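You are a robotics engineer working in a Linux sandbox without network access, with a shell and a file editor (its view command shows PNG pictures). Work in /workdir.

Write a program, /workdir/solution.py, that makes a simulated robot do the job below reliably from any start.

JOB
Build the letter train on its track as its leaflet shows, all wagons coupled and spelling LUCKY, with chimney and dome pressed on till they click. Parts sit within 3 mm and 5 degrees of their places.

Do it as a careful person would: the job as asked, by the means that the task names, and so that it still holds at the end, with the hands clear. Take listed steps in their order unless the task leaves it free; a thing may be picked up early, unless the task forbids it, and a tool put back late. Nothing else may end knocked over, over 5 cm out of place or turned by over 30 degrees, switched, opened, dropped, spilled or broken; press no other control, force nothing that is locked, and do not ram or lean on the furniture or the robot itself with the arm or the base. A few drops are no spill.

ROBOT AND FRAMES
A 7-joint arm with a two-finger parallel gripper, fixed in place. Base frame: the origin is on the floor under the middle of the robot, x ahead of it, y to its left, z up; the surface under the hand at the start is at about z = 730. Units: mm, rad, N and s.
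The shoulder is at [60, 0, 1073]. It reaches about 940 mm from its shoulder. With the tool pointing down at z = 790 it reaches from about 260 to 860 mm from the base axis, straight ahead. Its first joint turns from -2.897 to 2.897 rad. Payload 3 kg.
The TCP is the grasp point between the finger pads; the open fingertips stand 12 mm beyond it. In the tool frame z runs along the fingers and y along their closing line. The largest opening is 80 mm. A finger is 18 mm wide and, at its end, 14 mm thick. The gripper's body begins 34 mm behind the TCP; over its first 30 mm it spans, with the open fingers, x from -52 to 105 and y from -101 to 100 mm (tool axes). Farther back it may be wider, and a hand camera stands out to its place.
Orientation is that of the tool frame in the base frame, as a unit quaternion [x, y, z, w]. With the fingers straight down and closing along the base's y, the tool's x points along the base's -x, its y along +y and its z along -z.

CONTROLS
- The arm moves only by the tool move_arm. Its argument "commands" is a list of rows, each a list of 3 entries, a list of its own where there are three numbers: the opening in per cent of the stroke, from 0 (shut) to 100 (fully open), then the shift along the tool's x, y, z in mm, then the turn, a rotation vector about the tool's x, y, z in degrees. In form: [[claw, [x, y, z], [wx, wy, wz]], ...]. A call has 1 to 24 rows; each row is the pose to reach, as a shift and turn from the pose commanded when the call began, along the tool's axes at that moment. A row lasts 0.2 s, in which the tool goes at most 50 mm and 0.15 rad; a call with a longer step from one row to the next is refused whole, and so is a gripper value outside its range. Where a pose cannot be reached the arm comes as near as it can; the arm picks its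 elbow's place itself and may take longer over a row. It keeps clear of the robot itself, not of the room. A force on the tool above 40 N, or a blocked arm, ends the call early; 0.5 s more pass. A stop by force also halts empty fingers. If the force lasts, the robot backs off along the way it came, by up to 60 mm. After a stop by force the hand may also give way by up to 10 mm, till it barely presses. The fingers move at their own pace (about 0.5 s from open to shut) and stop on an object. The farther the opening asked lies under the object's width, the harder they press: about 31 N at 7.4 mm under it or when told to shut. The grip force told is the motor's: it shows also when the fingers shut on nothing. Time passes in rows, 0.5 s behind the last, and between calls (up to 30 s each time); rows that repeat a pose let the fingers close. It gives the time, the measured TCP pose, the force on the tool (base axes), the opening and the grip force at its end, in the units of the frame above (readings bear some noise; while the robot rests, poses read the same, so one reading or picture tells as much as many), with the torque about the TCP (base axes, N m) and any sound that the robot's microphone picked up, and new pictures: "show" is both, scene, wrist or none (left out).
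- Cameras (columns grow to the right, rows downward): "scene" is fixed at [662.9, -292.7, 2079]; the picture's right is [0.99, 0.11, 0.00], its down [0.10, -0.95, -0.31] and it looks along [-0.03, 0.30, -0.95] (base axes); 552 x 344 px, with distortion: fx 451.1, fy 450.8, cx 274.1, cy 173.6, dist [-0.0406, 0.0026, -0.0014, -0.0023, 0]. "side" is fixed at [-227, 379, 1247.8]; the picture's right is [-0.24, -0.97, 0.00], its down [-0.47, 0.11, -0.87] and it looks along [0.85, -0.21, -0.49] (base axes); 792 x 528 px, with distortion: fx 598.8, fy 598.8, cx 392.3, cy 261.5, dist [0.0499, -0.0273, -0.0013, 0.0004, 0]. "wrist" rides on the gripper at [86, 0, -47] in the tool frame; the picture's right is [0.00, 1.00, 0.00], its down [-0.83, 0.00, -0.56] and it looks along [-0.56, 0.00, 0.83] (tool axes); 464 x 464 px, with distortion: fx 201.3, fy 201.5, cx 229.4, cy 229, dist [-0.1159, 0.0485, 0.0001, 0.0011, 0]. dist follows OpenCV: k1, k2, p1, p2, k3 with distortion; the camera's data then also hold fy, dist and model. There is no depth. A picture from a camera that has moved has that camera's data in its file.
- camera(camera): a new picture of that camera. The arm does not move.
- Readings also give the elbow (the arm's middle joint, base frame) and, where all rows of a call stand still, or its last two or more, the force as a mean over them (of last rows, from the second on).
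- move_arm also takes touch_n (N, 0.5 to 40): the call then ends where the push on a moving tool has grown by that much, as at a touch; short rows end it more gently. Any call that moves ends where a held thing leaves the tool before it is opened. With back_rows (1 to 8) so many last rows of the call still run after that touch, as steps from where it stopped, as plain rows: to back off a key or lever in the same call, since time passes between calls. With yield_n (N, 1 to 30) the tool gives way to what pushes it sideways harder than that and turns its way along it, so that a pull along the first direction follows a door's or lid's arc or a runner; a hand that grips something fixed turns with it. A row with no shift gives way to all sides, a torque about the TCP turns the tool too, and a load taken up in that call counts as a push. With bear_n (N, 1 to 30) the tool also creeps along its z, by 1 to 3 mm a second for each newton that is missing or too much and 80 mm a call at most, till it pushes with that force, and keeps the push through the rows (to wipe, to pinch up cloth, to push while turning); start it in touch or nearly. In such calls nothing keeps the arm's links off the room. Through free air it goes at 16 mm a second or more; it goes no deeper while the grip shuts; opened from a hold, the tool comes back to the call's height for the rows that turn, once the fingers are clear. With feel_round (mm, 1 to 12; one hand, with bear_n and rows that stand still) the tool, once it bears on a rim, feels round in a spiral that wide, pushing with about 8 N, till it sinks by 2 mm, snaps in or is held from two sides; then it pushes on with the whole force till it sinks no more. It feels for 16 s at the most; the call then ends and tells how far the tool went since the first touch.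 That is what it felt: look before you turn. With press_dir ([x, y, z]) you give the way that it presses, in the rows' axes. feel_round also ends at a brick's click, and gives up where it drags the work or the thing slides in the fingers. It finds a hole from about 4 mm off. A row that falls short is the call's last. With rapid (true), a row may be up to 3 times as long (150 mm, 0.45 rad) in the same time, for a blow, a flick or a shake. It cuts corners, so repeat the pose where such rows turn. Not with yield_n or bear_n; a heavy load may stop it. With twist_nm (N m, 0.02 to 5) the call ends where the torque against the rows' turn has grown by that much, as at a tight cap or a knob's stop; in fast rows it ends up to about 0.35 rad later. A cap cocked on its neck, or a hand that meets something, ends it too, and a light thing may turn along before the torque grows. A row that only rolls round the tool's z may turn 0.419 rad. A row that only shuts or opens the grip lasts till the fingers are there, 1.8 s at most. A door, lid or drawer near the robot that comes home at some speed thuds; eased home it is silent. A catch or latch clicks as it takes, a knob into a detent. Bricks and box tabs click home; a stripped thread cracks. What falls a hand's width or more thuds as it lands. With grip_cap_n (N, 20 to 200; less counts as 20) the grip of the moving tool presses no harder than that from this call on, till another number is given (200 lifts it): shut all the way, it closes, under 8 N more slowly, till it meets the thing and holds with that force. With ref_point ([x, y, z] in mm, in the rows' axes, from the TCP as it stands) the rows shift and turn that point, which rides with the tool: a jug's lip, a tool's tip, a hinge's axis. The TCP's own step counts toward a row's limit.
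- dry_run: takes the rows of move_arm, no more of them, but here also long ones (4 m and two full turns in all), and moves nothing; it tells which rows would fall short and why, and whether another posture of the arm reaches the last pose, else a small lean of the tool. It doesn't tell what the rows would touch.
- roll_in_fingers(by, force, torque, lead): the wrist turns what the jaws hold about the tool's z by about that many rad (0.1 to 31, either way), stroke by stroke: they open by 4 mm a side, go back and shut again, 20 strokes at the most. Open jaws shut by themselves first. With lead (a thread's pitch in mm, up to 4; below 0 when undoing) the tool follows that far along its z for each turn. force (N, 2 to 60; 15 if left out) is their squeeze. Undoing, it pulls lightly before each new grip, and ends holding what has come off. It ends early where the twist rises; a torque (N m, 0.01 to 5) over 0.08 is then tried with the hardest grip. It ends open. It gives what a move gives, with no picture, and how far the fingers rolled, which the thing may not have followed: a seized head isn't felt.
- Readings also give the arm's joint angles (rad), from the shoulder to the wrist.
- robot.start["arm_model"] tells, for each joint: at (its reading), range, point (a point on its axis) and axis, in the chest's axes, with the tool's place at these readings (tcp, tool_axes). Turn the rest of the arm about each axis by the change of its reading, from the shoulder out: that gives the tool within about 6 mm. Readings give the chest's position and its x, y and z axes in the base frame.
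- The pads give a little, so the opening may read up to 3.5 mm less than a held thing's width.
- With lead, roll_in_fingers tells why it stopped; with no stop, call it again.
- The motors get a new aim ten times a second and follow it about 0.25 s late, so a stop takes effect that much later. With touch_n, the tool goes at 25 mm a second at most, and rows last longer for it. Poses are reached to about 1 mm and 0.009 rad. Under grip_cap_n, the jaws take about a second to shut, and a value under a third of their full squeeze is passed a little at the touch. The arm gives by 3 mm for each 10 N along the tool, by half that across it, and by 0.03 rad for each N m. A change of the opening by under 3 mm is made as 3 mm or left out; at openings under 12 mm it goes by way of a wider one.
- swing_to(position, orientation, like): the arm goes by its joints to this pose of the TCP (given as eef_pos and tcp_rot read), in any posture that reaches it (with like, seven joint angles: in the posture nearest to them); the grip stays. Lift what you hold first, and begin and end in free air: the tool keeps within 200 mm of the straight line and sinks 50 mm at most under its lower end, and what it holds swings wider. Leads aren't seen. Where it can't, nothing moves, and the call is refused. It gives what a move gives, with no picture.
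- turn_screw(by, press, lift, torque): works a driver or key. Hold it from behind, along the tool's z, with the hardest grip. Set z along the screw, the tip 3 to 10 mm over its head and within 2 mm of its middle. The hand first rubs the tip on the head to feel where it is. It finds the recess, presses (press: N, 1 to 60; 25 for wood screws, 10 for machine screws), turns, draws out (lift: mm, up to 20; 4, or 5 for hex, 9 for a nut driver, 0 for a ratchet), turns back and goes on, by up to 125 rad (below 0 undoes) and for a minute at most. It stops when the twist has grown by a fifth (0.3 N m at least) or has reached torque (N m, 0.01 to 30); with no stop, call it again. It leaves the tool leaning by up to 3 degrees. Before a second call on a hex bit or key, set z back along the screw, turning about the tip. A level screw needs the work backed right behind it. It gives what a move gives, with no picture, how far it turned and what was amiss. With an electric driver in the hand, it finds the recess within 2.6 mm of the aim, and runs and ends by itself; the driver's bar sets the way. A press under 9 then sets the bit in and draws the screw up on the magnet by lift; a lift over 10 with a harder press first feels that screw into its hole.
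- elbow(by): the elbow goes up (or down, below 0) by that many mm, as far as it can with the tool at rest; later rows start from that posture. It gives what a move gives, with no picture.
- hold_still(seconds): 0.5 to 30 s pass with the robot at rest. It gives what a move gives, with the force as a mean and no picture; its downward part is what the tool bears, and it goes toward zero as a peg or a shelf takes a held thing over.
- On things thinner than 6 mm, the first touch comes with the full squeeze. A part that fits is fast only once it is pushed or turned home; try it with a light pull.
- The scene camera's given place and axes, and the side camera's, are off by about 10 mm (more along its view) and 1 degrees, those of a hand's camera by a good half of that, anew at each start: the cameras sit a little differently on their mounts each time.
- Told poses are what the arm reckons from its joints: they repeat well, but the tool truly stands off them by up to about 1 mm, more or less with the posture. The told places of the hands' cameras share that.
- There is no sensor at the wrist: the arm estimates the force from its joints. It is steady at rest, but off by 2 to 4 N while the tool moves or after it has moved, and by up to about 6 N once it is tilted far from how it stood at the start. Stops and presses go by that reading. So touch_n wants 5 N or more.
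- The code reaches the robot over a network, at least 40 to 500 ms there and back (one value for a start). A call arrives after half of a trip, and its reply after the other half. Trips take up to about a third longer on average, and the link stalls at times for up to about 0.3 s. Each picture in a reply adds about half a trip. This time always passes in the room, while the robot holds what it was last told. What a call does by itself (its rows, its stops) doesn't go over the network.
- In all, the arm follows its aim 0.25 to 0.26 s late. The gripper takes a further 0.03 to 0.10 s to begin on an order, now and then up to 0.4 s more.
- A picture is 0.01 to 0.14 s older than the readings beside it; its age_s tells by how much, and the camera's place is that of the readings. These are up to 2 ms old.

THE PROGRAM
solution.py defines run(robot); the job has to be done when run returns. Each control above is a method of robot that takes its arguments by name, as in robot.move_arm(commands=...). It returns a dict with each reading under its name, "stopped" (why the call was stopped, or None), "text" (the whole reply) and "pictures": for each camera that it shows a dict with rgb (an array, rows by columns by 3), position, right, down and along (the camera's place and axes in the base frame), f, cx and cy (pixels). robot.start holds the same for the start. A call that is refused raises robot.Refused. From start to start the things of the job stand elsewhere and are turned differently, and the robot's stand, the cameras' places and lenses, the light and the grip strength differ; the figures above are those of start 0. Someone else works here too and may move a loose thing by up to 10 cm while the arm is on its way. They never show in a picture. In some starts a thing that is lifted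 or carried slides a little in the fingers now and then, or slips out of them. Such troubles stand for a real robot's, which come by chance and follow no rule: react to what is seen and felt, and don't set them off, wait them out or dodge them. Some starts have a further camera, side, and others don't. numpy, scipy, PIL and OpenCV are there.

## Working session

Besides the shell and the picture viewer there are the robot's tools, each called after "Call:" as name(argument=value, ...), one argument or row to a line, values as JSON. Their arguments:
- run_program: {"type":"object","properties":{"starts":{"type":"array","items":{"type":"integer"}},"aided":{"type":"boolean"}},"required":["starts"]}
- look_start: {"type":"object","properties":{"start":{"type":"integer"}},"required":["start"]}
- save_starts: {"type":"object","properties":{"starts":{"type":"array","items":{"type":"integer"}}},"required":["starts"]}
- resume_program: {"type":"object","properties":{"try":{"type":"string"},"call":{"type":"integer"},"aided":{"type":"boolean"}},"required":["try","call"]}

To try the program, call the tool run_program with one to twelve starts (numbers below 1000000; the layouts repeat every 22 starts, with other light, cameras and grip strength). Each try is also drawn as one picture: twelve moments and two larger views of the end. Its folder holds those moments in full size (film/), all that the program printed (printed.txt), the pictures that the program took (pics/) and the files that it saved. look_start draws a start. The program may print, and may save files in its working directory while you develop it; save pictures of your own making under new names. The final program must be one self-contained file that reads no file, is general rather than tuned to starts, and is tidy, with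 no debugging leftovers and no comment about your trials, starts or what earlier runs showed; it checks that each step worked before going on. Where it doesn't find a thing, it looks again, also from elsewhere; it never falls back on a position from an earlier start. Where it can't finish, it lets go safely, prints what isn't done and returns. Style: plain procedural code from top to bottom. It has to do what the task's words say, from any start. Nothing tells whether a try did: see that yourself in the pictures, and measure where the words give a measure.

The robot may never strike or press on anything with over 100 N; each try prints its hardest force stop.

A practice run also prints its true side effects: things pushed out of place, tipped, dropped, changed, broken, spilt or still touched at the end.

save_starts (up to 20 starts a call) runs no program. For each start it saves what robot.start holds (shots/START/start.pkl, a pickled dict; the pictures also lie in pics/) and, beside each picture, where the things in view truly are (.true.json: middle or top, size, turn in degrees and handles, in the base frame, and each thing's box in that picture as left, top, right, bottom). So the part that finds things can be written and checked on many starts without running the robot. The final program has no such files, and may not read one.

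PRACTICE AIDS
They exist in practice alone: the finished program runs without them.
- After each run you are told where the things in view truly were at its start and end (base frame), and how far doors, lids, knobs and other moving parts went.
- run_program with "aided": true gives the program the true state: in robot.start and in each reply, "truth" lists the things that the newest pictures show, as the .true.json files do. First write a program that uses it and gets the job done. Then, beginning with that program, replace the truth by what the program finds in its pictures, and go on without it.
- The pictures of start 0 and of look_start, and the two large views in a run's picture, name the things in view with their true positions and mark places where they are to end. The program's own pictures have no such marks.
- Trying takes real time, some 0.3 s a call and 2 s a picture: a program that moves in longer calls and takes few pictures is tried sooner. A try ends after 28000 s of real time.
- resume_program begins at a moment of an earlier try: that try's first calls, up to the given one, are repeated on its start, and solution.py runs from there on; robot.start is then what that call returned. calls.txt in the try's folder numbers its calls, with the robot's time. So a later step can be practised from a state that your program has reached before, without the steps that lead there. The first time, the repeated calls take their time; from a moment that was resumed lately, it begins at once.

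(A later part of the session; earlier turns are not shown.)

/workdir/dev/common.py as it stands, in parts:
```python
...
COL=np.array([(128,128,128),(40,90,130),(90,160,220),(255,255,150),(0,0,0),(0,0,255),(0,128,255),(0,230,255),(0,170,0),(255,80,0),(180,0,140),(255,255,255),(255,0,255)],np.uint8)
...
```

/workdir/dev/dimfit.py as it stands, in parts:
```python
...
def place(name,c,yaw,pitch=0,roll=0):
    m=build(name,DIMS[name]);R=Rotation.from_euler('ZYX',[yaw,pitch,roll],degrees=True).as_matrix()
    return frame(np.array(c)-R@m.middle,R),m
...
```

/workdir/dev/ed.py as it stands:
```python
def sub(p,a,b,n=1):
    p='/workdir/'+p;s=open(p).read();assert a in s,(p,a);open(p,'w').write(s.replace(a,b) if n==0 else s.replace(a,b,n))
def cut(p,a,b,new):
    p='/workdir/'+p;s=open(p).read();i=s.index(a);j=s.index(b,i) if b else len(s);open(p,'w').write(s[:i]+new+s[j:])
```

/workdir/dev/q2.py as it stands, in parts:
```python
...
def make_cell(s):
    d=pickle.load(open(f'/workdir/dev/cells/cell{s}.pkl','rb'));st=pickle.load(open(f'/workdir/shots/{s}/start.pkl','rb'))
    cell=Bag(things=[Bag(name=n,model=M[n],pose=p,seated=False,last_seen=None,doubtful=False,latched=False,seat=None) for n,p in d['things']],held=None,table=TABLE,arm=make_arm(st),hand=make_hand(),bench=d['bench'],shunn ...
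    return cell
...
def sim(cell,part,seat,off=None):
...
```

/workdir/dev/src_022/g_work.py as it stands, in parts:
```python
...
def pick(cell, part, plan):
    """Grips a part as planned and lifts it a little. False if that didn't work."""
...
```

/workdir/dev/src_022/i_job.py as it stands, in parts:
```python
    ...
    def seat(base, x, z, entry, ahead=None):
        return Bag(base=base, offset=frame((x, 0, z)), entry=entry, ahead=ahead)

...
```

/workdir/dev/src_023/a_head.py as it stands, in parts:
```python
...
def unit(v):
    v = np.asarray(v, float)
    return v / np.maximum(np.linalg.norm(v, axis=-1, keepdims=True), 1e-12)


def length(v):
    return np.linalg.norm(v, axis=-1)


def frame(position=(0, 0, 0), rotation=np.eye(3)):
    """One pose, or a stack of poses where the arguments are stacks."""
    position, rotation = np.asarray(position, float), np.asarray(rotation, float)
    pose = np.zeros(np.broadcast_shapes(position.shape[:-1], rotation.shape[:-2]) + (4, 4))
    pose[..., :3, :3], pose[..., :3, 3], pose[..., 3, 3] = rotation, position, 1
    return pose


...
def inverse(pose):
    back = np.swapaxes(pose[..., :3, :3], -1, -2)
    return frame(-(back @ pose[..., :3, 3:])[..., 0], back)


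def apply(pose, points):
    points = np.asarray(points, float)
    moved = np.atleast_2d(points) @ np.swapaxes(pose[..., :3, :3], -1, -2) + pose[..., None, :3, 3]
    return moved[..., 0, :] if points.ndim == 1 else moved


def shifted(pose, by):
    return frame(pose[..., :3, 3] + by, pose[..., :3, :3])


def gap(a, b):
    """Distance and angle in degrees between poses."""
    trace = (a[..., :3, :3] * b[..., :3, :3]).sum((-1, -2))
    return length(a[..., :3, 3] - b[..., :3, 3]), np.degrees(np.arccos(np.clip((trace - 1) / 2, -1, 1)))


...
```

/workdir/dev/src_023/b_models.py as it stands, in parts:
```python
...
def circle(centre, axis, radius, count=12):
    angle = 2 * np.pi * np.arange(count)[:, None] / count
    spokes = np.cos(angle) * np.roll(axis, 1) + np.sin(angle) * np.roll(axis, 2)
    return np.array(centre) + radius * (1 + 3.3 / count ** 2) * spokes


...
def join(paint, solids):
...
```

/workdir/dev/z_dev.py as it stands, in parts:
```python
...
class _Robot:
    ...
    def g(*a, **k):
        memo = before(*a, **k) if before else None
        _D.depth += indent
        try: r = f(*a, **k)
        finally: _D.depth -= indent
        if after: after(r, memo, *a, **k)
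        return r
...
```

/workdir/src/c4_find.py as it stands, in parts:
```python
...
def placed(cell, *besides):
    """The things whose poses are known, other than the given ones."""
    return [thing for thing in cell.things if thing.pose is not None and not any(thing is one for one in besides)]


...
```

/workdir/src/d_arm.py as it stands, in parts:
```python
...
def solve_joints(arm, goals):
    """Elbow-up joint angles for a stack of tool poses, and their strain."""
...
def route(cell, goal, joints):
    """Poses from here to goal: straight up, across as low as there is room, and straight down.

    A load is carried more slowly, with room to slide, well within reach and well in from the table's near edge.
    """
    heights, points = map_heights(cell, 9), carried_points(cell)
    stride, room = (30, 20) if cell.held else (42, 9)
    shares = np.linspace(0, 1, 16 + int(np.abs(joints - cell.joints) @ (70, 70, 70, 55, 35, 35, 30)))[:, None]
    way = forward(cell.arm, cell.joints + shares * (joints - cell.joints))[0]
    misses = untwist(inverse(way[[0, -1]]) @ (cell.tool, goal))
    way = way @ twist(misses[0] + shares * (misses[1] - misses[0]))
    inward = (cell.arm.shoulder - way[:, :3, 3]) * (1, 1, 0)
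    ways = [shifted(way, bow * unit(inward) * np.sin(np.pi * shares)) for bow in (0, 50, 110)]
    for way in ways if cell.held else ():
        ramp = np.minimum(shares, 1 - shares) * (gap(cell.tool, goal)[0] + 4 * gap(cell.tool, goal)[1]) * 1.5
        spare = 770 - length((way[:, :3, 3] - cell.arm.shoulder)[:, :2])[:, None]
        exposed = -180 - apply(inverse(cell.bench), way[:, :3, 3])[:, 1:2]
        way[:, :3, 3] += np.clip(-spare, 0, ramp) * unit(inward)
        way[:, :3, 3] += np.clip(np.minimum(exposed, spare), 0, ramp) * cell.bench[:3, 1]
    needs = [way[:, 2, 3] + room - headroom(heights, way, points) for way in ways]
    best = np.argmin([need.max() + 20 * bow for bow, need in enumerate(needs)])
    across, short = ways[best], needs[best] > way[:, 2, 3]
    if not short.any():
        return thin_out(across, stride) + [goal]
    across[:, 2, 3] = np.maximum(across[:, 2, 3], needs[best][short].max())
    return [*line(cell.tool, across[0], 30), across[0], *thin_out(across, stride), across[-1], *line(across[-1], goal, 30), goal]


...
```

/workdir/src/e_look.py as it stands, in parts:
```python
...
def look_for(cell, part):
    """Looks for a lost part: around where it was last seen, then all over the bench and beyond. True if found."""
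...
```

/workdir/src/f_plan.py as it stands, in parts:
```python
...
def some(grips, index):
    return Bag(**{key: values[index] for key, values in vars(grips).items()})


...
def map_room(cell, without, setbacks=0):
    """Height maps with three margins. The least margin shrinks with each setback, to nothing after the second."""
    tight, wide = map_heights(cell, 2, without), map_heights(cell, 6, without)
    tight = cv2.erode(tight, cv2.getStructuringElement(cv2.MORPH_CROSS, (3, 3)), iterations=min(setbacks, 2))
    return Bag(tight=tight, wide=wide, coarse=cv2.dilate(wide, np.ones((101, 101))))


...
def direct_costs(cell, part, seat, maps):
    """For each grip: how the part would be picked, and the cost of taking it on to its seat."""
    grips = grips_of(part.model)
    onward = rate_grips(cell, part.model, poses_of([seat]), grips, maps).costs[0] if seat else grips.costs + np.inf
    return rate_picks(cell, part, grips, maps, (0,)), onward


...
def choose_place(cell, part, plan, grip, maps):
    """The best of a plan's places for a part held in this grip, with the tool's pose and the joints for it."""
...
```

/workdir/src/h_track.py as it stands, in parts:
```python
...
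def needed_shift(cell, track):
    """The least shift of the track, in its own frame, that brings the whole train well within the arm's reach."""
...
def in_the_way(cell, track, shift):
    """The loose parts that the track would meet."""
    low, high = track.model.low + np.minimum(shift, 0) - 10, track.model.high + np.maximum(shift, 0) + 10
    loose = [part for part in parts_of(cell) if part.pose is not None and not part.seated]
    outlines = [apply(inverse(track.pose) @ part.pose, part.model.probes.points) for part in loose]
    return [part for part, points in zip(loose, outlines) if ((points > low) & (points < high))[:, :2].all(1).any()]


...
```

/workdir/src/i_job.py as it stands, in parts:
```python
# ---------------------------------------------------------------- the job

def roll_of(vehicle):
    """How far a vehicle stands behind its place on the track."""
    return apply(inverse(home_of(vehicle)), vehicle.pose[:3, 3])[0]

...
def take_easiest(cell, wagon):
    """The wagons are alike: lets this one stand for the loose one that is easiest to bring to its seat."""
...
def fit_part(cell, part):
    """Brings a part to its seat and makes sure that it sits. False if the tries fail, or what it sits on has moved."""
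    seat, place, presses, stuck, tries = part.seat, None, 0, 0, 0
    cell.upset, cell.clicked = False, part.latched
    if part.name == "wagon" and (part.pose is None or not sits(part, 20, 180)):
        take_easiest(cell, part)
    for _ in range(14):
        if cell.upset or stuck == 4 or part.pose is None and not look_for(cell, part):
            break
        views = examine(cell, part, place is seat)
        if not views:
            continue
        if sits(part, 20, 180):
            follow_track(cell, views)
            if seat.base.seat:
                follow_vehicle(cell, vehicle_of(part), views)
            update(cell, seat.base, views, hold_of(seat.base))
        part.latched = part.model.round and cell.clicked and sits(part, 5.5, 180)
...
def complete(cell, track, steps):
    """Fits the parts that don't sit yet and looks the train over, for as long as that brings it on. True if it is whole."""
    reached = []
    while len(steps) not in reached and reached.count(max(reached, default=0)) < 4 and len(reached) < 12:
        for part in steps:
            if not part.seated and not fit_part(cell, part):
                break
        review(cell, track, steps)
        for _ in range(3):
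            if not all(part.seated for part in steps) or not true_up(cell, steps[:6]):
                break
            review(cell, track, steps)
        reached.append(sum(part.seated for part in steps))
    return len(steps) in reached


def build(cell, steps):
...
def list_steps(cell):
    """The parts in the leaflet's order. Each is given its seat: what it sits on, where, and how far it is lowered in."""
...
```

```bash
cd /workdir && grep -h "^END" runs/02[5-9]_*/log.txt | awk '{print substr($2,2)}' | sort -n | tail -8 | tr '\n' ' '; python - <<'E'
import sys; sys.path.insert(0,'dev')
from ed import *
sub('src/d_arm.py','''    A load is carried more slowly, with room to slide, well within reach and well in from the table's near edge.
''','''    A load is carried more slowly, with room to slide, well within reach, and between the train and the table's near edge.
''')
sub('src/d_arm.py','''        spare = 770 - length((way[:, :3, 3] - cell.arm.shoulder)[:, :2])[:, None]
        exposed = -180 - apply(inverse(cell.bench), way[:, :3, 3])[:, 1:2]
        way[:, :3, 3] += np.clip(-spare, 0, ramp) * unit(inward)
        way[:, :3, 3] += np.clip(np.minimum(exposed, spare), 0, ramp) * cell.bench[:3, 1]
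''','''        depth = apply(inverse(cell.bench), way[:, :3, 3])[:, 1:2]
        way[:, :3, 3] += np.clip(np.clip(depth, -180, -85) - depth, -ramp, ramp) * cell.bench[:3, 1]
        beyond = length((way[:, :3, 3] - cell.arm.shoulder)[:, :2])[:, None] - 750
        way[:, :3, 3] += np.clip(beyond, 0, ramp) * unit(inward)
''')
E
cd dev && cat > q18.py <<'E'
from q2 import *
ims=[]
for s in map(int,sys.argv[1:]):
    cell=make_cell(s);track=cell.things[0];sh=needed_shift(cell,track)
    for p in in_the_way(cell,track,sh) if sh.any() else (): sim(cell,p,None)
    track.pose=track.pose@frame(sh)
    im=np.full((450,760,3),255,np.uint8);f=lambda p:np.c_[380+apply(inverse(cell.bench),p)[:,0]*.7,170-apply(inverse(cell.bench),p)[:,1]*.7].astype(np.int32)
    for t in placed(cell):
        for q in f(apply(t.pose,t.model.probes.points)): cv2.circle(im,tuple(q.tolist()),1,(200,200,200),-1)
    a=np.radians(np.arange(0,360,2))
    for R in (750,850): cv2.polylines(im,[f(cell.arm.shoulder+R*np.c_[np.cos(a),np.sin(a),0*a])],True,(0,200,200))
    o=[]
    for k,part in enumerate(list_steps(cell)):
        if part.name=='wagon': take_easiest(cell,part)
        maps=map_room(cell,[part]);pick,on=direct_costs(cell,part,part.seat,maps);g=part.model.grips;tot=pick.costs+g.costs+on
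        if np.isfinite(tot.min()):
            b=tot.argmin();pl=Bag(places=[part.seat],remaining=np.zeros(1));place=choose_place(cell,part,pl,some(g,[b]),maps)
            cell.tool=shifted(pick.tools[b],25*Z);cell.joints=pick.joints[b];cell.held=part;cell.in_hand=inverse(g.poses[b]);cell.width=g.widths[b]
            goal=shifted(place.base.pose@place.offset@g.poses[b],Z*(place.entry+28))
            W=np.array([cell.tool]+list(route(cell,goal,place.joints)));cell.held=None
            cv2.polylines(im,[f(W[:,:3,3])],False,[int(c) for c in COL[part.model.paint]],2)
            o.append(f"{part.name}:{len(W)}/{gap(W[1:],W[:-1])[0].max():.0f}/{W[:,2,3].max():.0f}{'' if np.isfinite(solve_joints(cell.arm,W)[1]).all() else '!'}")
        part.pose=part.seat.base.pose@part.seat.offset;part.seated=True
    print(s,' '.join(o));ims.append(im)
cv2.imwrite('/tmp/v.png',np.vstack([np.hstack(ims[i:i+2]) for i in range(0,len(ims),2)]))
E
python q18.py 0 4 13 8
```

```text
2007 2028 2108 2132 2442 2889 4052 14750 0 chassis:54/30/848 wagon:29/30/836 wagon:29/24/836 wagon:27/29/831 wagon:29/28/836 wagon:24/29/836 boiler:14/30/851 cab:14/30/881 roof:13/30/878 chimney:35/30/863 dome:29/28/872 L:20/30/839 U:32/29/853 C:20/30/864 K:13/29/837 Y:13/30/835
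4 chassis:17/30/843 wagon:28/30/836 wagon:29/29/836 wagon:31/29/847 wagon:22/30/851 boiler:13/30/848 cab:13/30/879 roof:14/30/878 chimney:31/30/883 dome:33/29/874 L:20/30/840 U:29/29/859 K:12/30/838 Y:48/26/848
13 chassis:27/30/834 wagon:30/29/845 wagon:29/29/836 wagon:14/29/801 wagon:52/30/850 boiler:11/30/837 cab:14/30/855 roof:41/30/879 chimney:28/30/864 dome:23/29/875 L:25/30/844 U:28/30/869 C:78/22/878! K:12/30/838 Y:17/29/846
8 chassis:28/30/837 wagon:31/26/837 wagon:31/26/836 wagon:54/30/845 wagon:28/27/813 boiler:47/27/848 cab:22/30/855 roof:41/30/879 chimney:50/29/898 dome:27/29/875 L:46/25/853 U:45/29/868 C:46/25/873 K:38/27/870 Y:25/29/835
```

View /tmp/v.png

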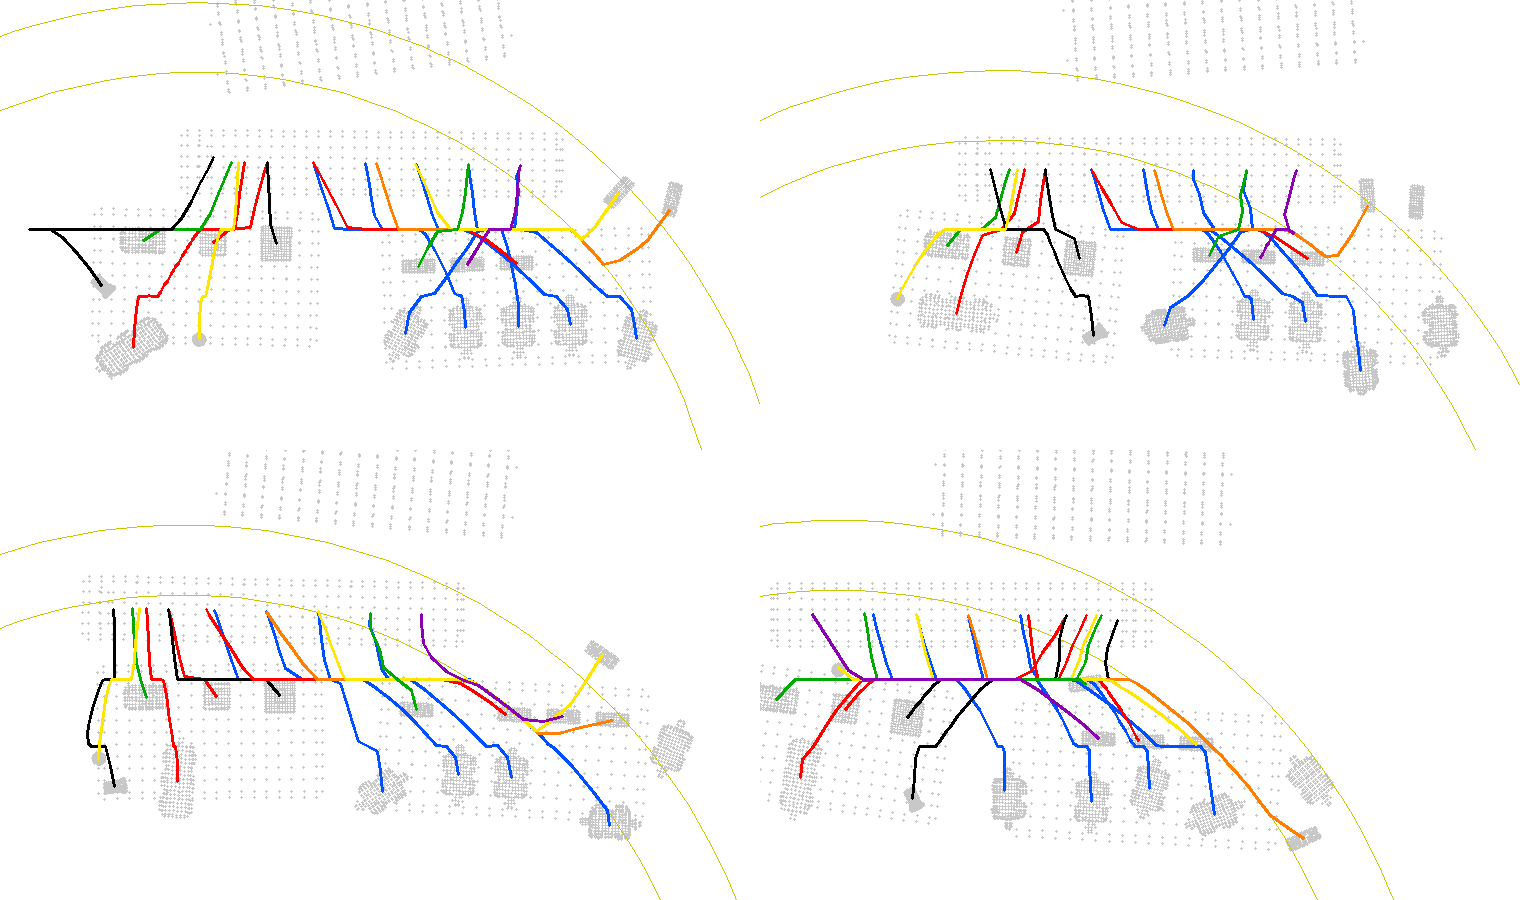

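```bash
cd /workdir && python - <<'E'
import sys; sys.path.insert(0,'dev')
from ed import *
sub('src/d_arm.py','''        depth = apply(inverse(cell.bench), way[:, :3, 3])[:, 1:2]
        way[:, :3, 3] += np.clip(np.clip(depth, -180, -85) - depth, -ramp, ramp) * cell.bench[:3, 1]
''','''        places = apply(inverse(cell.bench), way[:, :3, 3])[:, :2]
        lane = np.clip(places, (places[[0, -1], 0].min() - 40, -180), (places[[0, -1], 0].max() + 40, -85))
        way[:, :3, 3] += np.clip(lane - places, -ramp, ramp) @ cell.bench[:3, :2].T
''')
sub('src/i_job.py','''# ---------------------------------------------------------------- the job
''','''# ---------------------------------------------------------------- the job

PATIENCE = 6000

''')
sub('src/i_job.py','''        if cell.upset or stuck == 4 or part.pose is None and not look_for(cell, part):
            break
''','''        if cell.upset or stuck == 4 or cell.reply["t"] > PATIENCE or part.pose is None and not look_for(cell, part):
            break
''')
sub('src/i_job.py','''        reached.append(sum(part.seated for part in steps))
''','''        reached.append(sum(part.seated for part in steps))
        if cell.reply["t"] > PATIENCE:
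            break
''')
sub('src/i_job.py','PATIENCE = 6000\n','PATIENCE = 6000  # seconds, after which no further part is taken up\n')
E
cd dev; python q18.py 0 4 13 8 | cut -c1-300; cd ..; cat build.sh; ./build.sh dev/z_dev.py
```

```text
0 chassis:54/30/848 wagon:29/30/836 wagon:29/24/836 wagon:27/29/831 wagon:29/28/836 wagon:24/29/836 boiler:14/30/851 cab:14/30/881 roof:13/30/878 chimney:35/30/863 dome:29/28/872 L:20/30/839 U:32/29/853 C:20/30/864 K:13/29/837 Y:13/30/835
4 chassis:17/30/843 wagon:28/30/836 wagon:29/29/836 wagon:31/29/847 wagon:22/30/851 boiler:13/30/848 cab:13/30/879 roof:14/30/878 chimney:31/30/883 dome:33/29/874 L:20/30/840 U:29/29/859 K:12/30/838 Y:48/26/848
13 chassis:27/30/834 wagon:30/29/845 wagon:29/29/836 wagon:14/29/801 wagon:52/30/850 boiler:11/30/837 cab:14/30/855 roof:41/30/879 chimney:28/30/864 dome:23/29/875 L:25/30/844 U:28/30/869 C:78/22/878! K:12/30/838 Y:17/29/846
8 chassis:28/30/837 wagon:31/26/837 wagon:31/26/836 wagon:54/30/845 wagon:28/27/813 boiler:47/27/848 cab:22/30/855 roof:41/30/879 chimney:50/29/898 dome:27/29/875 L:46/25/853 U:45/29/868 C:46/25/873 K:38/27/870 Y:25/29/835
#!/bin/sh
cd /workdir; cat src/*.py > solution.py
for f in "$@"; do cat $f >> solution.py; done
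python -c "compile(open('/workdir/solution.py').read(),'s','exec')"
```

Call:
run_program(
  starts=[331,332,333,336,338,343,344,346,347,348,349,350],
)

```text
start 331: the program ran to its end; ended at 3344 s after 1198 calls; force stops 0; side effects: none; picture: runs/030_start331/film.png
truly, at the start (base frame, mm): display track middle [640.0, 464.0, 753.0], turned -44.0 degrees; engine chassis middle [308.0, 418.0, 758.0], turned 90.0 degrees; engine boiler middle [367.0, 560.0, 765.0], turned -45.0 degrees; engine cab middle [438.0, 488.0, 768.0], turned -45.0 degrees; cab roof middle [530.0, 349.0, 744.0], turned -16.0 degrees; train wagon middle [536.0, 221.0, 761.0], turned 93.0 degrees; red letter middle [728.0, 184.0, 768.0], turned -45.0 degrees; train wagon middle [611.0, 172.0, 761.0], turned 45.0 degrees; orange letter middle [855.0, 188.0, 761.0], turned 150.0 degrees; train wagon middle [664.0, 119.0, 761.0], turned 45.0 degrees; yellow letter middle [918.0, 43.0, 761.0], turned -177.0 degrees; train wagon middle [784.0, 123.0, 761.0], turned -131.0 degrees; green letter middle [629.0, 283.0, 768.0], turned -45.0 degrees; train wagon middle [759.0, -72.0, 748.0], turned -93.0 degrees; purple letter middle [679.0, 233.0, 768.0], turned -45.0 degrees; engine chimney middle [276.0, 608.0, 739.0], turned -172.0 degrees
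truly, at the end (base frame, mm): display track middle [640.0, 464.0, 753.0], turned -44.0 degrees; engine chassis middle [515.0, 585.0, 762.0], turned -44.0 degrees; engine boiler middle [494.0, 604.0, 794.0], turned -44.0 degrees; engine cab middle [532.0, 568.0, 797.0], turned 137.0 degrees; cab roof middle [532.0, 569.0, 830.0], turned 137.0 degrees; train wagon middle [632.0, 473.0, 762.0], turned -44.0 degrees; red letter middle [580.0, 523.0, 797.0], turned -44.0 degrees; train wagon middle [579.0, 524.0, 762.0], turned -44.0 degrees; orange letter middle [633.0, 471.0, 797.0], turned 136.0 degrees; train wagon middle [685.0, 420.0, 762.0], turned -44.0 degrees; yellow letter middle [687.0, 420.0, 797.0], turned -44.0 degrees; train wagon middle [792.0, 317.0, 762.0], turned -44.0 degrees; green letter middle [740.0, 368.0, 797.0], turned -44.0 degrees; train wagon middle [739.0, 369.0, 762.0], turned -44.0 degrees; purple letter middle [793.0, 316.0, 797.0], turned 136.0 degrees; engine chimney middle [482.0, 615.0, 829.0], turned 21.0 degrees
The train is built.

start 332: the program ran to its end; ended at 1506 s after 700 calls; force stops 0; side effects: none; picture: runs/030_start332/film.png
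truly, at the start (base frame, mm): display track middle [651.0, 381.0, 753.0], turned -47.0 degrees; engine chassis middle [296.0, 432.0, 761.0], turned -65.0 degrees; engine boiler middle [280.0, 569.0, 765.0], turned -48.0 degrees; engine cab middle [349.0, 494.0, 768.0], turned -48.0 degrees; cab roof middle [510.0, 331.0, 740.0], turned -46.0 degrees; train wagon middle [491.0, 134.0, 761.0], turned 77.0 degrees; red letter middle [696.0, 113.0, 768.0], turned -45.0 degrees; train wagon middle [579.0, 101.0, 761.0], turned 45.0 degrees; orange letter middle [864.0, 84.0, 761.0], turned 35.0 degrees; train wagon middle [632.0, 48.0, 761.0], turned 45.0 degrees; yellow letter middle [843.0, -92.0, 738.0], turned 4.0 degrees; train wagon middle [713.0, -51.0, 761.0], turned -136.0 degrees; green letter middle [597.0, 211.0, 768.0], turned -45.0 degrees; train wagon middle [761.0, -106.0, 752.0], turned -149.0 degrees; purple letter middle [647.0, 162.0, 768.0], turned -45.0 degrees; engine chimney middle [319.0, 275.0, 739.0], turned -180.0 degrees
truly, at the end (base frame, mm): display track middle [651.0, 381.0, 753.0], turned -47.0 degrees; engine chassis middle [532.0, 510.0, 762.0], turned -47.0 degrees; engine boiler middle [513.0, 531.0, 794.0], turned -47.0 degrees; engine cab middle [548.0, 492.0, 797.0], turned -47.0 degrees; cab roof middle [548.0, 492.0, 830.0], turned -47.0 degrees; train wagon middle [744.0, 281.0, 762.0], turned -47.0 degrees; red letter middle [593.0, 444.0, 797.0], turned -48.0 degrees; train wagon middle [593.0, 445.0, 762.0], turned -48.0 degrees; orange letter middle [644.0, 389.0, 797.0], turned -47.0 degrees; train wagon middle [694.0, 335.0, 762.0], turned -47.0 degrees; yellow letter middle [695.0, 334.0, 797.0], turned -47.0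 degrees; train wagon middle [643.0, 390.0, 762.0], turned -47.0 degrees; green letter middle [745.0, 280.0, 797.0], turned -47.0 degrees; train wagon middle [795.0, 226.0, 762.0], turned -47.0 degrees; purple letter middle [796.0, 225.0, 797.0], turned -47.0 degrees; engine chimney middle [501.0, 543.0, 829.0], turned -106.0 degrees
The train is built.

start 333: the program ran to its end; ended at 1658 s after 792 calls; force stops 0; side effects: none; picture: runs/030_start333/film.png
truly, at the start (base frame, mm): display track middle [336.0, 676.0, 753.0], turned 0.0 degrees; engine chassis middle [4.0, 425.0, 761.0], turned -151.0 degrees; engine boiler middle [-39.0, 531.0, 765.0], turned 4.0 degrees; engine cab middle [63.0, 539.0, 768.0], turned 4.0 degrees; cab roof middle [152.0, 546.0, 749.0], turned 4.0 degrees; train wagon middle [289.0, 447.0, 752.0], turned 98.0 degrees; red letter middle [485.0, 545.0, 768.0], turned 0.0 degrees; train wagon middle [410.0, 454.0, 761.0], turned 90.0 degrees; orange letter middle [721.0, 606.0, 761.0], turned 133.0 degrees; train wagon middle [492.0, 400.0, 754.0], turned -85.0 degrees; yellow letter middle [555.0, 545.0, 768.0], turned 0.0 degrees; train wagon middle [653.0, 603.0, 754.0], turned 103.0 degrees; green letter middle [345.0, 545.0, 768.0], turned 0.0 degrees; train wagon middle [667.0, 426.0, 761.0], turned 28.0 degrees; purple letter middle [415.0, 545.0, 768.0], turned 0.0 degrees; engine chimney middle [112.0, 419.0, 756.0], turned 126.0 degrees
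truly, at the end (base frame, mm): display track middle [335.0, 673.0, 753.0], turned 0.0 degrees; engine chassis middle [160.0, 674.0, 762.0], turned 0.0 degrees; engine boiler middle [132.0, 675.0, 794.0], turned 0.0 degrees; engine cab middle [184.0, 675.0, 797.0], turned 0.0 degrees; cab roof middle [184.0, 675.0, 830.0], turned -180.0 degrees; train wagon middle [470.0, 674.0, 762.0], turned 0.0 degrees; red letter middle [251.0, 674.0, 797.0], turned -1.0 degrees; train wagon middle [323.0, 674.0, 762.0], turned 0.0 degrees; orange letter middle [324.0, 674.0, 797.0], turned -180.0 degrees; train wagon middle [397.0, 674.0, 762.0], turned 0.0 degrees; yellow letter middle [398.0, 674.0, 797.0], turned 0.0 degrees; train wagon middle [545.0, 674.0, 762.0], turned 0.0 degrees; green letter middle [471.0, 674.0, 797.0], turned 0.0 degrees; train wagon middle [249.0, 673.0, 762.0], turned -1.0 degrees; purple letter middle [546.0, 674.0, 797.0], turned -180.0 degrees; engine chimney middle [115.0, 675.0, 829.0], turned 151.0 degrees
The train is built.

start 336: the program ran to its end; ended at 1722 s after 712 calls; force stops 0; side effects: none; picture: runs/030_start336/film.png
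truly, at the start (base frame, mm): display track middle [598.0, 538.0, 753.0], turned -44.0 degrees; engine chassis middle [242.0, 545.0, 761.0], turned 165.0 degrees; engine boiler middle [315.0, 590.0, 765.0], turned -40.0 degrees; engine cab middle [393.0, 526.0, 768.0], turned -40.0 degrees; cab roof middle [497.0, 375.0, 742.0], turned 165.0 degrees; train wagon middle [472.0, 220.0, 753.0], turned -95.0 degrees; red letter middle [693.0, 219.0, 768.0], turned -45.0 degrees; train wagon middle [575.0, 208.0, 761.0], turned 45.0 degrees; orange letter middle [865.0, 181.0, 761.0], turned -56.0 degrees; train wagon middle [628.0, 155.0, 761.0], turned 45.0 degrees; yellow letter middle [742.0, 170.0, 768.0], turned -45.0 degrees; train wagon middle [681.0, 102.0, 761.0], turned 45.0 degrees; green letter middle [594.0, 318.0, 768.0], turned -45.0 degrees; train wagon middle [791.0, 32.0, 752.0], turned -112.0 degrees; purple letter middle [727.0, 297.0, 738.0], turned 155.0 degrees; engine chimney middle [361.0, 385.0, 756.0], turned -158.0 degrees
truly, at the end (base frame, mm): display track middle [598.0, 538.0, 753.0], turned -44.0 degrees; engine chassis middle [473.0, 660.0, 762.0], turned -44.0 degrees; engine boiler middle [452.0, 679.0, 794.0], turned -44.0 degrees; engine cab middle [490.0, 643.0, 797.0], turned -44.0 degrees; cab roof middle [490.0, 643.0, 830.0], turned -44.0 degrees; train wagon middle [697.0, 443.0, 762.0], turned -44.0 degrees; red letter middle [538.0, 596.0, 797.0], turned -45.0 degrees; train wagon middle [643.0, 494.0, 762.0], turned -43.0 degrees; orange letter middle [591.0, 545.0, 797.0], turned -44.0 degrees; train wagon middle [537.0, 597.0, 762.0], turned -45.0 degrees; yellow letter middle [644.0, 493.0, 797.0], turned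 -43.0 degrees; train wagon middle [590.0, 546.0, 762.0], turned -44.0 degrees; green letter middle [699.0, 443.0, 797.0], turned -44.0 degrees; train wagon middle [751.0, 393.0, 762.0], turned -44.0 degrees; purple letter middle [752.0, 392.0, 797.0], turned 136.0 degrees; engine chimney middle [441.0, 690.0, 829.0], turned -163.0 degrees
The train is built.

start 338: the program ran to its end; ended at 1836 s after 903 calls; force stops 0; side effects: none; picture: runs/030_start338/film.png
truly, at the start (base frame, mm): display track middle [427.0, 741.0, 753.0], turned -176.0 degrees; engine chassis middle [-28.0, 474.0, 761.0], turned -96.0 degrees; engine boiler middle [-71.0, 588.0, 765.0], turned -4.0 degrees; engine cab middle [30.0, 580.0, 768.0], turned -4.0 degrees; cab roof middle [120.0, 574.0, 749.0], turned -4.0 degrees; train wagon middle [272.0, 469.0, 752.0], turned -88.0 degrees; red letter middle [464.0, 563.0, 768.0], turned 1.0 degrees; train wagon middle [391.0, 471.0, 761.0], turned 91.0 degrees; orange letter middle [696.0, 439.0, 761.0], turned -151.0 degrees; train wagon middle [472.0, 495.0, 761.0], turned 79.0 degrees; yellow letter middle [534.0, 564.0, 768.0], turned 1.0 degrees; train wagon middle [566.0, 465.0, 761.0], turned 25.0 degrees; green letter middle [371.0, 639.0, 761.0], turned 12.0 degrees; train wagon middle [701.0, 522.0, 744.0], turned 132.0 degrees; purple letter middle [394.0, 562.0, 768.0], turned 1.0 degrees; engine chimney middle [136.0, 458.0, 756.0], turned 120.0 degrees
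truly, at the end (base frame, mm): display track middle [428.0, 742.0, 753.0], turned -176.0 degrees; engine chassis middle [600.0, 755.0, 762.0], turned -176.0 degrees; engine boiler middle [628.0, 757.0, 794.0], turned -176.0 degrees; engine cab middle [575.0, 753.0, 797.0], turned -176.0 degrees; cab roof middle [575.0, 753.0, 830.0], turned -176.0 degrees; train wagon middle [289.0, 731.0, 762.0], turned -175.0 degrees; red letter middle [511.0, 748.0, 797.0], turned -176.0 degrees; train wagon middle [437.0, 743.0, 762.0], turned -176.0 degrees; orange letter middle [436.0, 743.0, 797.0], turned -176.0 degrees; train wagon middle [512.0, 748.0, 762.0], turned -176.0 degrees; yellow letter middle [363.0, 737.0, 797.0], turned -175.0 degrees; train wagon middle [364.0, 737.0, 762.0], turned -175.0 degrees; green letter middle [288.0, 731.0, 797.0], turned -175.0 degrees; train wagon middle [217.0, 726.0, 762.0], turned -177.0 degrees; purple letter middle [216.0, 725.0, 797.0], turned -177.0 degrees; engine chimney middle [644.0, 758.0, 829.0], turned -34.0 degrees
The train is built.

start 343: the program ran to its end; ended at 1845 s after 884 calls; force stops 0; side effects: none; picture: runs/030_start343/film.png
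truly, at the start (base frame, mm): display track middle [744.0, 358.0, 753.0], turned -43.0 degrees; engine chassis middle [383.0, 369.0, 761.0], turned 43.0 degrees; engine boiler middle [425.0, 485.0, 765.0], turned -42.0 degrees; engine cab middle [501.0, 417.0, 768.0], turned -42.0 degrees; cab roof middle [568.0, 358.0, 749.0], turned -42.0 degrees; train wagon middle [584.0, 159.0, 761.0], turned -9.0 degrees; red letter middle [799.0, 113.0, 768.0], turned -45.0 degrees; train wagon middle [681.0, 102.0, 761.0], turned 45.0 degrees; orange letter middle [898.0, 14.0, 768.0], turned -45.0 degrees; train wagon middle [734.0, 49.0, 761.0], turned 45.0 degrees; yellow letter middle [949.0, 93.0, 761.0], turned -77.0 degrees; train wagon middle [798.0, -93.0, 752.0], turned 136.0 degrees; green letter middle [700.0, 212.0, 768.0], turned -45.0 degrees; train wagon middle [932.0, -73.0, 744.0], turned 26.0 degrees; purple letter middle [762.0, 254.0, 749.0], turned -43.0 degrees; engine chimney middle [456.0, 543.0, 744.0], turned 89.0 degrees
truly, at the end (base frame, mm): display track middle [740.0, 357.0, 753.0], turned -44.0 degrees; engine chassis middle [615.0, 477.0, 762.0], turned -44.0 degrees; engine boiler middle [595.0, 497.0, 794.0], turned -44.0 degrees; engine cab middle [632.0, 461.0, 797.0], turned -44.0 degrees; cab roof middle [632.0, 461.0, 830.0], turned -44.0 degrees; train wagon middle [732.0, 365.0, 762.0], turned -43.0 degrees; red letter middle [680.0, 415.0, 797.0], turned -44.0 degrees; train wagon middle [786.0, 313.0, 762.0], turned -44.0 degrees; orange letter middle [733.0, 364.0, 797.0], turned -43.0 degrees; train wagon middle [679.0, 416.0, 762.0], turned -44.0 degrees; yellow letter middle [788.0, 312.0, 797.0], turned -44.0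 degrees; train wagon middle [839.0, 263.0, 762.0], turned -44.0 degrees; green letter middle [840.0, 262.0, 797.0], turned -44.0 degrees; train wagon middle [892.0, 212.0, 762.0], turned -44.0 degrees; purple letter middle [892.0, 211.0, 797.0], turned -44.0 degrees; engine chimney middle [583.0, 508.0, 829.0], turned 84.0 degrees
The train is built.

start 344: the program ran to its end; ended at 1395 s after 652 calls; force stops 0; side effects: none; picture: runs/030_start344/film.png
truly, at the start (base frame, mm): display track middle [618.0, 410.0, 753.0], turned -44.0 degrees; engine chassis middle [270.0, 379.0, 761.0], turned -166.0 degrees; engine boiler middle [318.0, 505.0, 765.0], turned -39.0 degrees; engine cab middle [397.0, 442.0, 768.0], turned -39.0 degrees; cab roof middle [468.0, 386.0, 749.0], turned -39.0 degrees; train wagon middle [497.0, 183.0, 761.0], turned -89.0 degrees; red letter middle [698.0, 150.0, 768.0], turned -45.0 degrees; train wagon middle [580.0, 139.0, 761.0], turned 45.0 degrees; orange letter middle [917.0, 52.0, 761.0], turned -19.0 degrees; train wagon middle [633.0, 86.0, 761.0], turned 45.0 degrees; yellow letter middle [815.0, 149.0, 761.0], turned 159.0 degrees; train wagon middle [861.0, 2.0, 745.0], turned -39.0 degrees; green letter middle [600.0, 250.0, 768.0], turned -45.0 degrees; train wagon middle [662.0, -28.0, 752.0], turned 128.0 degrees; purple letter middle [649.0, 200.0, 768.0], turned -45.0 degrees; engine chimney middle [336.0, 276.0, 739.0], turned -159.0 degrees
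truly, at the end (base frame, mm): display track middle [618.0, 410.0, 753.0], turned -44.0 degrees; engine chassis middle [493.0, 530.0, 762.0], turned -44.0 degrees; engine boiler middle [472.0, 550.0, 794.0], turned -44.0 degrees; engine cab middle [510.0, 513.0, 797.0], turned -44.0 degrees; cab roof middle [510.0, 513.0, 830.0], turned 136.0 degrees; train wagon middle [664.0, 366.0, 762.0], turned -43.0 degrees; red letter middle [558.0, 467.0, 797.0], turned -45.0 degrees; train wagon middle [610.0, 418.0, 762.0], turned -44.0 degrees; orange letter middle [611.0, 417.0, 797.0], turned 136.0 degrees; train wagon middle [557.0, 468.0, 762.0], turned -45.0 degrees; yellow letter middle [665.0, 365.0, 797.0], turned -43.0 degrees; train wagon middle [771.0, 264.0, 762.0], turned -44.0 degrees; green letter middle [718.0, 314.0, 797.0], turned -44.0 degrees; train wagon middle [717.0, 315.0, 762.0], turned -44.0 degrees; purple letter middle [773.0, 263.0, 797.0], turned 136.0 degrees; engine chimney middle [461.0, 561.0, 829.0], turned 43.0 degrees
The train is built.

start 346: the program ran to its end; ended at 1866 s after 943 calls; force stops 0; side effects: none; picture: runs/030_start346/film.png
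truly, at the start (base frame, mm): display track middle [628.0, 575.0, 753.0], turned -42.0 degrees; engine chassis middle [272.0, 494.0, 752.0], turned -38.0 degrees; engine boiler middle [360.0, 623.0, 765.0], turned -45.0 degrees; engine cab middle [431.0, 552.0, 768.0], turned -45.0 degrees; cab roof middle [540.0, 430.0, 744.0], turned 148.0 degrees; train wagon middle [534.0, 299.0, 761.0], turned -157.0 degrees; red letter middle [802.0, 326.0, 738.0], turned -39.0 degrees; train wagon middle [611.0, 243.0, 761.0], turned 45.0 degrees; orange letter middle [867.0, 89.0, 761.0], turned -89.0 degrees; train wagon middle [664.0, 190.0, 761.0], turned 45.0 degrees; yellow letter middle [895.0, 202.0, 761.0], turned -56.0 degrees; train wagon middle [717.0, 137.0, 761.0], turned 45.0 degrees; green letter middle [629.0, 354.0, 768.0], turned -45.0 degrees; train wagon middle [742.0, 19.0, 752.0], turned -99.0 degrees; purple letter middle [679.0, 304.0, 768.0], turned -45.0 degrees; engine chimney middle [435.0, 428.0, 756.0], turned 81.0 degrees
truly, at the end (base frame, mm): display track middle [603.0, 548.0, 753.0], turned -43.0 degrees; engine chassis middle [475.0, 665.0, 762.0], turned -43.0 degrees; engine boiler middle [455.0, 684.0, 794.0], turned -42.0 degrees; engine cab middle [493.0, 648.0, 797.0], turned -43.0 degrees; cab roof middle [494.0, 648.0, 830.0], turned -43.0 degrees; train wagon middle [595.0, 556.0, 762.0], turned -43.0 degrees; red letter middle [542.0, 604.0, 797.0], turned -43.0 degrees; train wagon middle [650.0, 504.0, 762.0], turned -44.0 degrees; orange letter middle [596.0, 555.0, 797.0], turned 137.0 degrees; train wagon middle [704.0, 454.0, 762.0], turned -42.0 degrees; yellow letter middle [651.0, 503.0, 797.0], turned -43.0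 degrees; train wagon middle [541.0, 605.0, 762.0], turned -42.0 degrees; green letter middle [705.0, 453.0, 797.0], turned -42.0 degrees; train wagon middle [758.0, 405.0, 762.0], turned -43.0 degrees; purple letter middle [760.0, 404.0, 797.0], turned 137.0 degrees; engine chimney middle [443.0, 695.0, 829.0], turned -159.0 degrees
The train is built.

start 347: the program ran to its end; ended at 2007 s after 944 calls; force stops 0; side effects: none; picture: runs/030_start347/film.png
truly, at the start (base frame, mm): display track middle [312.0, 742.0, 753.0], turned 180.0 degrees; engine chassis middle [-5.0, 492.0, 761.0], turned 61.0 degrees; engine boiler middle [-93.0, 604.0, 765.0], turned 0.0 degrees; engine cab middle [8.0, 604.0, 768.0], turned 0.0 degrees; cab roof middle [98.0, 603.0, 749.0], turned 0.0 degrees; train wagon middle [250.0, 478.0, 761.0], turned -133.0 degrees; red letter middle [435.0, 595.0, 768.0], turned 0.0 degrees; train wagon middle [360.0, 504.0, 761.0], turned 90.0 degrees; orange letter middle [663.0, 472.0, 761.0], turned -76.0 degrees; train wagon middle [435.0, 504.0, 761.0], turned 90.0 degrees; yellow letter middle [665.0, 641.0, 761.0], turned -42.0 degrees; train wagon middle [510.0, 504.0, 761.0], turned 90.0 degrees; green letter middle [295.0, 595.0, 768.0], turned 0.0 degrees; train wagon middle [577.0, 537.0, 761.0], turned 80.0 degrees; purple letter middle [365.0, 595.0, 768.0], turned 0.0 degrees; engine chimney middle [124.0, 486.0, 756.0], turned -143.0 degrees
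truly, at the end (base frame, mm): display track middle [312.0, 743.0, 753.0], turned 180.0 degrees; engine chassis middle [484.0, 742.0, 762.0], turned 180.0 degrees; engine boiler middle [512.0, 741.0, 794.0], turned 180.0 degrees; engine cab middle [459.0, 742.0, 797.0], turned 0.0 degrees; cab roof middle [459.0, 741.0, 830.0], turned 180.0 degrees; train wagon middle [173.0, 742.0, 762.0], turned 179.0 degrees; red letter middle [395.0, 742.0, 797.0], turned 180.0 degrees; train wagon middle [247.0, 742.0, 762.0], turned -180.0 degrees; orange letter middle [320.0, 742.0, 797.0], turned 0.0 degrees; train wagon middle [100.0, 743.0, 762.0], turned -180.0 degrees; yellow letter middle [246.0, 742.0, 797.0], turned -180.0 degrees; train wagon middle [322.0, 742.0, 762.0], turned 180.0 degrees; green letter middle [172.0, 743.0, 797.0], turned 179.0 degrees; train wagon middle [396.0, 742.0, 762.0], turned 180.0 degrees; purple letter middle [99.0, 743.0, 797.0], turned 0.0 degrees; engine chimney middle [528.0, 741.0, 829.0], turned -80.0 degrees
The train is built.

start 348: the program ran to its end; ended at 1681 s after 787 calls; force stops 0; side effects: none; picture: runs/030_start348/film.png
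truly, at the start (base frame, mm): display track middle [651.0, 443.0, 753.0], turned -46.0 degrees; engine chassis middle [301.0, 429.0, 761.0], turned 66.0 degrees; engine boiler middle [302.0, 670.0, 746.0], turned -158.0 degrees; engine cab middle [431.0, 481.0, 768.0], turned -45.0 degrees; cab roof middle [580.0, 373.0, 740.0], turned 32.0 degrees; train wagon middle [555.0, 252.0, 761.0], turned -90.0 degrees; red letter middle [803.0, 210.0, 753.0], turned -37.0 degrees; train wagon middle [595.0, 161.0, 761.0], turned -141.0 degrees; orange letter middle [940.0, 101.0, 761.0], turned -50.0 degrees; train wagon middle [664.0, 119.0, 761.0], turned 45.0 degrees; yellow letter middle [879.0, 140.0, 761.0], turned -88.0 degrees; train wagon middle [717.0, 66.0, 761.0], turned 45.0 degrees; green letter middle [629.0, 283.0, 768.0], turned -45.0 degrees; train wagon middle [811.0, -17.0, 753.0], turned -84.0 degrees; purple letter middle [679.0, 233.0, 768.0], turned -45.0 degrees; engine chimney middle [314.0, 549.0, 756.0], turned 130.0 degrees
truly, at the end (base frame, mm): display track middle [651.0, 443.0, 753.0], turned -46.0 degrees; engine chassis middle [530.0, 569.0, 762.0], turned -46.0 degrees; engine boiler middle [511.0, 589.0, 794.0], turned -46.0 degrees; engine cab middle [547.0, 552.0, 797.0], turned 134.0 degrees; cab roof middle [547.0, 552.0, 830.0], turned -46.0 degrees; train wagon middle [746.0, 345.0, 762.0], turned -46.0 degrees; red letter middle [594.0, 504.0, 797.0], turned -46.0 degrees; train wagon middle [644.0, 451.0, 762.0], turned -46.0 degrees; orange letter middle [645.0, 451.0, 797.0], turned -45.0 degrees; train wagon middle [592.0, 505.0, 762.0], turned -46.0 degrees; yellow letter middle [696.0, 397.0, 797.0], turned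 -47.0 degrees; train wagon middle [695.0, 398.0, 762.0], turned -46.0 degrees; green letter middle [747.0, 344.0, 797.0], turned -46.0 degrees; train wagon middle [798.0, 291.0, 762.0], turned -46.0 degrees; purple letter middle [799.0, 291.0, 797.0], turned 134.0 degrees; engine chimney middle [499.0, 601.0, 829.0], turned 126.0 degrees
The train is built.

start 349: the program ran to its end; ended at 1425 s after 698 calls; force stops 0; side effects: none; picture: runs/030_start349/film.png
truly, at the start (base frame, mm): display track middle [530.0, 363.0, 753.0], turned -46.0 degrees; engine chassis middle [109.0, 405.0, 761.0], turned 161.0 degrees; engine boiler middle [226.0, 488.0, 765.0], turned -53.0 degrees; engine cab middle [288.0, 407.0, 768.0], turned -53.0 degrees; cab roof middle [410.0, 288.0, 743.0], turned -116.0 degrees; train wagon middle [370.0, 167.0, 752.0], turned 51.0 degrees; red letter middle [599.0, 118.0, 768.0], turned -46.0 degrees; train wagon middle [481.0, 109.0, 761.0], turned 44.0 degrees; orange letter middle [780.0, -33.0, 761.0], turned 39.0 degrees; train wagon middle [532.0, 55.0, 761.0], turned 44.0 degrees; yellow letter middle [816.0, 49.0, 738.0], turned -58.0 degrees; train wagon middle [587.0, 13.0, 761.0], turned -145.0 degrees; green letter middle [502.0, 219.0, 768.0], turned -46.0 degrees; train wagon middle [638.0, -111.0, 752.0], turned -143.0 degrees; purple letter middle [550.0, 169.0, 768.0], turned -46.0 degrees; engine chimney middle [234.0, 389.0, 756.0], turned 103.0 degrees
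truly, at the end (base frame, mm): display track middle [530.0, 363.0, 753.0], turned -46.0 degrees; engine chassis middle [409.0, 488.0, 762.0], turned -46.0 degrees; engine boiler middle [390.0, 509.0, 794.0], turned -46.0 degrees; engine cab middle [426.0, 471.0, 797.0], turned -46.0 degrees; cab roof middle [426.0, 470.0, 830.0], turned 134.0 degrees; train wagon middle [676.0, 210.0, 762.0], turned -46.0 degrees; red letter middle [472.0, 422.0, 797.0], turned -47.0 degrees; train wagon middle [471.0, 423.0, 762.0], turned -47.0 degrees; orange letter middle [524.0, 369.0, 797.0], turned 135.0 degrees; train wagon middle [574.0, 318.0, 762.0], turned -47.0 degrees; yellow letter middle [574.0, 317.0, 797.0], turned -47.0 degrees; train wagon middle [523.0, 370.0, 762.0], turned -45.0 degrees; green letter middle [625.0, 263.0, 797.0], turned -46.0 degrees; train wagon middle [624.0, 263.0, 762.0], turned -46.0 degrees; purple letter middle [677.0, 209.0, 797.0], turned 134.0 degrees; engine chimney middle [378.0, 521.0, 829.0], turned 85.0 degrees
The train is built.

start 350: the program ran to its end; ended at 1068 s after 474 calls; force stops 0; side effects: train engine on the floor; picture: runs/030_start350/film.png
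truly, at the start (base frame, mm): display track middle [624.0, 337.0, 753.0], turned -46.0 degrees; engine chassis middle [127.0, 405.0, 752.0], turned 140.0 degrees; engine boiler middle [268.0, 482.0, 765.0], turned -42.0 degrees; engine cab middle [344.0, 414.0, 768.0], turned -42.0 degrees; cab roof middle [457.0, 247.0, 740.0], turned 54.0 degrees; train wagon middle [436.0, 116.0, 752.0], turned 155.0 degrees; red letter middle [658.0, 113.0, 768.0], turned -45.0 degrees; train wagon middle [540.0, 102.0, 761.0], turned 45.0 degrees; orange letter middle [711.0, -116.0, 761.0], turned 44.0 degrees; train wagon middle [596.0, 20.0, 761.0], turned -105.0 degrees; yellow letter middle [707.0, 64.0, 768.0], turned -45.0 degrees; train wagon middle [830.0, 58.0, 744.0], turned -92.0 degrees; green letter middle [559.0, 212.0, 768.0], turned -45.0 degrees; train wagon middle [680.0, -53.0, 761.0], turned -161.0 degrees; purple letter middle [650.0, 223.0, 750.0], turned 135.0 degrees; engine chimney middle [293.0, 379.0, 756.0], turned 25.0 degrees
truly, at the end (base frame, mm): display track middle [624.0, 337.0, 753.0], turned -46.0 degrees; engine chassis middle [-7.0, 261.0, 22.0], turned -1.0 degrees; engine boiler middle [268.0, 482.0, 765.0], turned -42.0 degrees; engine cab middle [344.0, 414.0, 768.0], turned -42.0 degrees; cab roof middle [457.0, 247.0, 740.0], turned 54.0 degrees; train wagon middle [436.0, 116.0, 752.0], turned 155.0 degrees; red letter middle [658.0, 113.0, 768.0], turned -45.0 degrees; train wagon middle [540.0, 102.0, 761.0], turned 45.0 degrees; orange letter middle [711.0, -116.0, 761.0], turned 44.0 degrees; train wagon middle [596.0, 20.0, 761.0], turned -105.0 degrees; yellow letter middle [707.0, 64.0, 768.0], turned -45.0 degrees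; train wagon middle [830.0, 58.0, 744.0], turned -92.0 degrees; green letter middle [559.0, 212.0, 768.0], turned -45.0 degrees; train wagon middle [680.0, -53.0, 761.0], turned -161.0 degrees; purple letter middle [650.0, 223.0, 750.0], turned 135.0 degrees; engine chimney middle [293.0, 379.0, 756.0], turned 25.0 degrees
Not done: chassis, cab, L, boiler, K, wagon, wagon, wagon, wagon, wagon, Y, C, dome, U, roof, chimney
```

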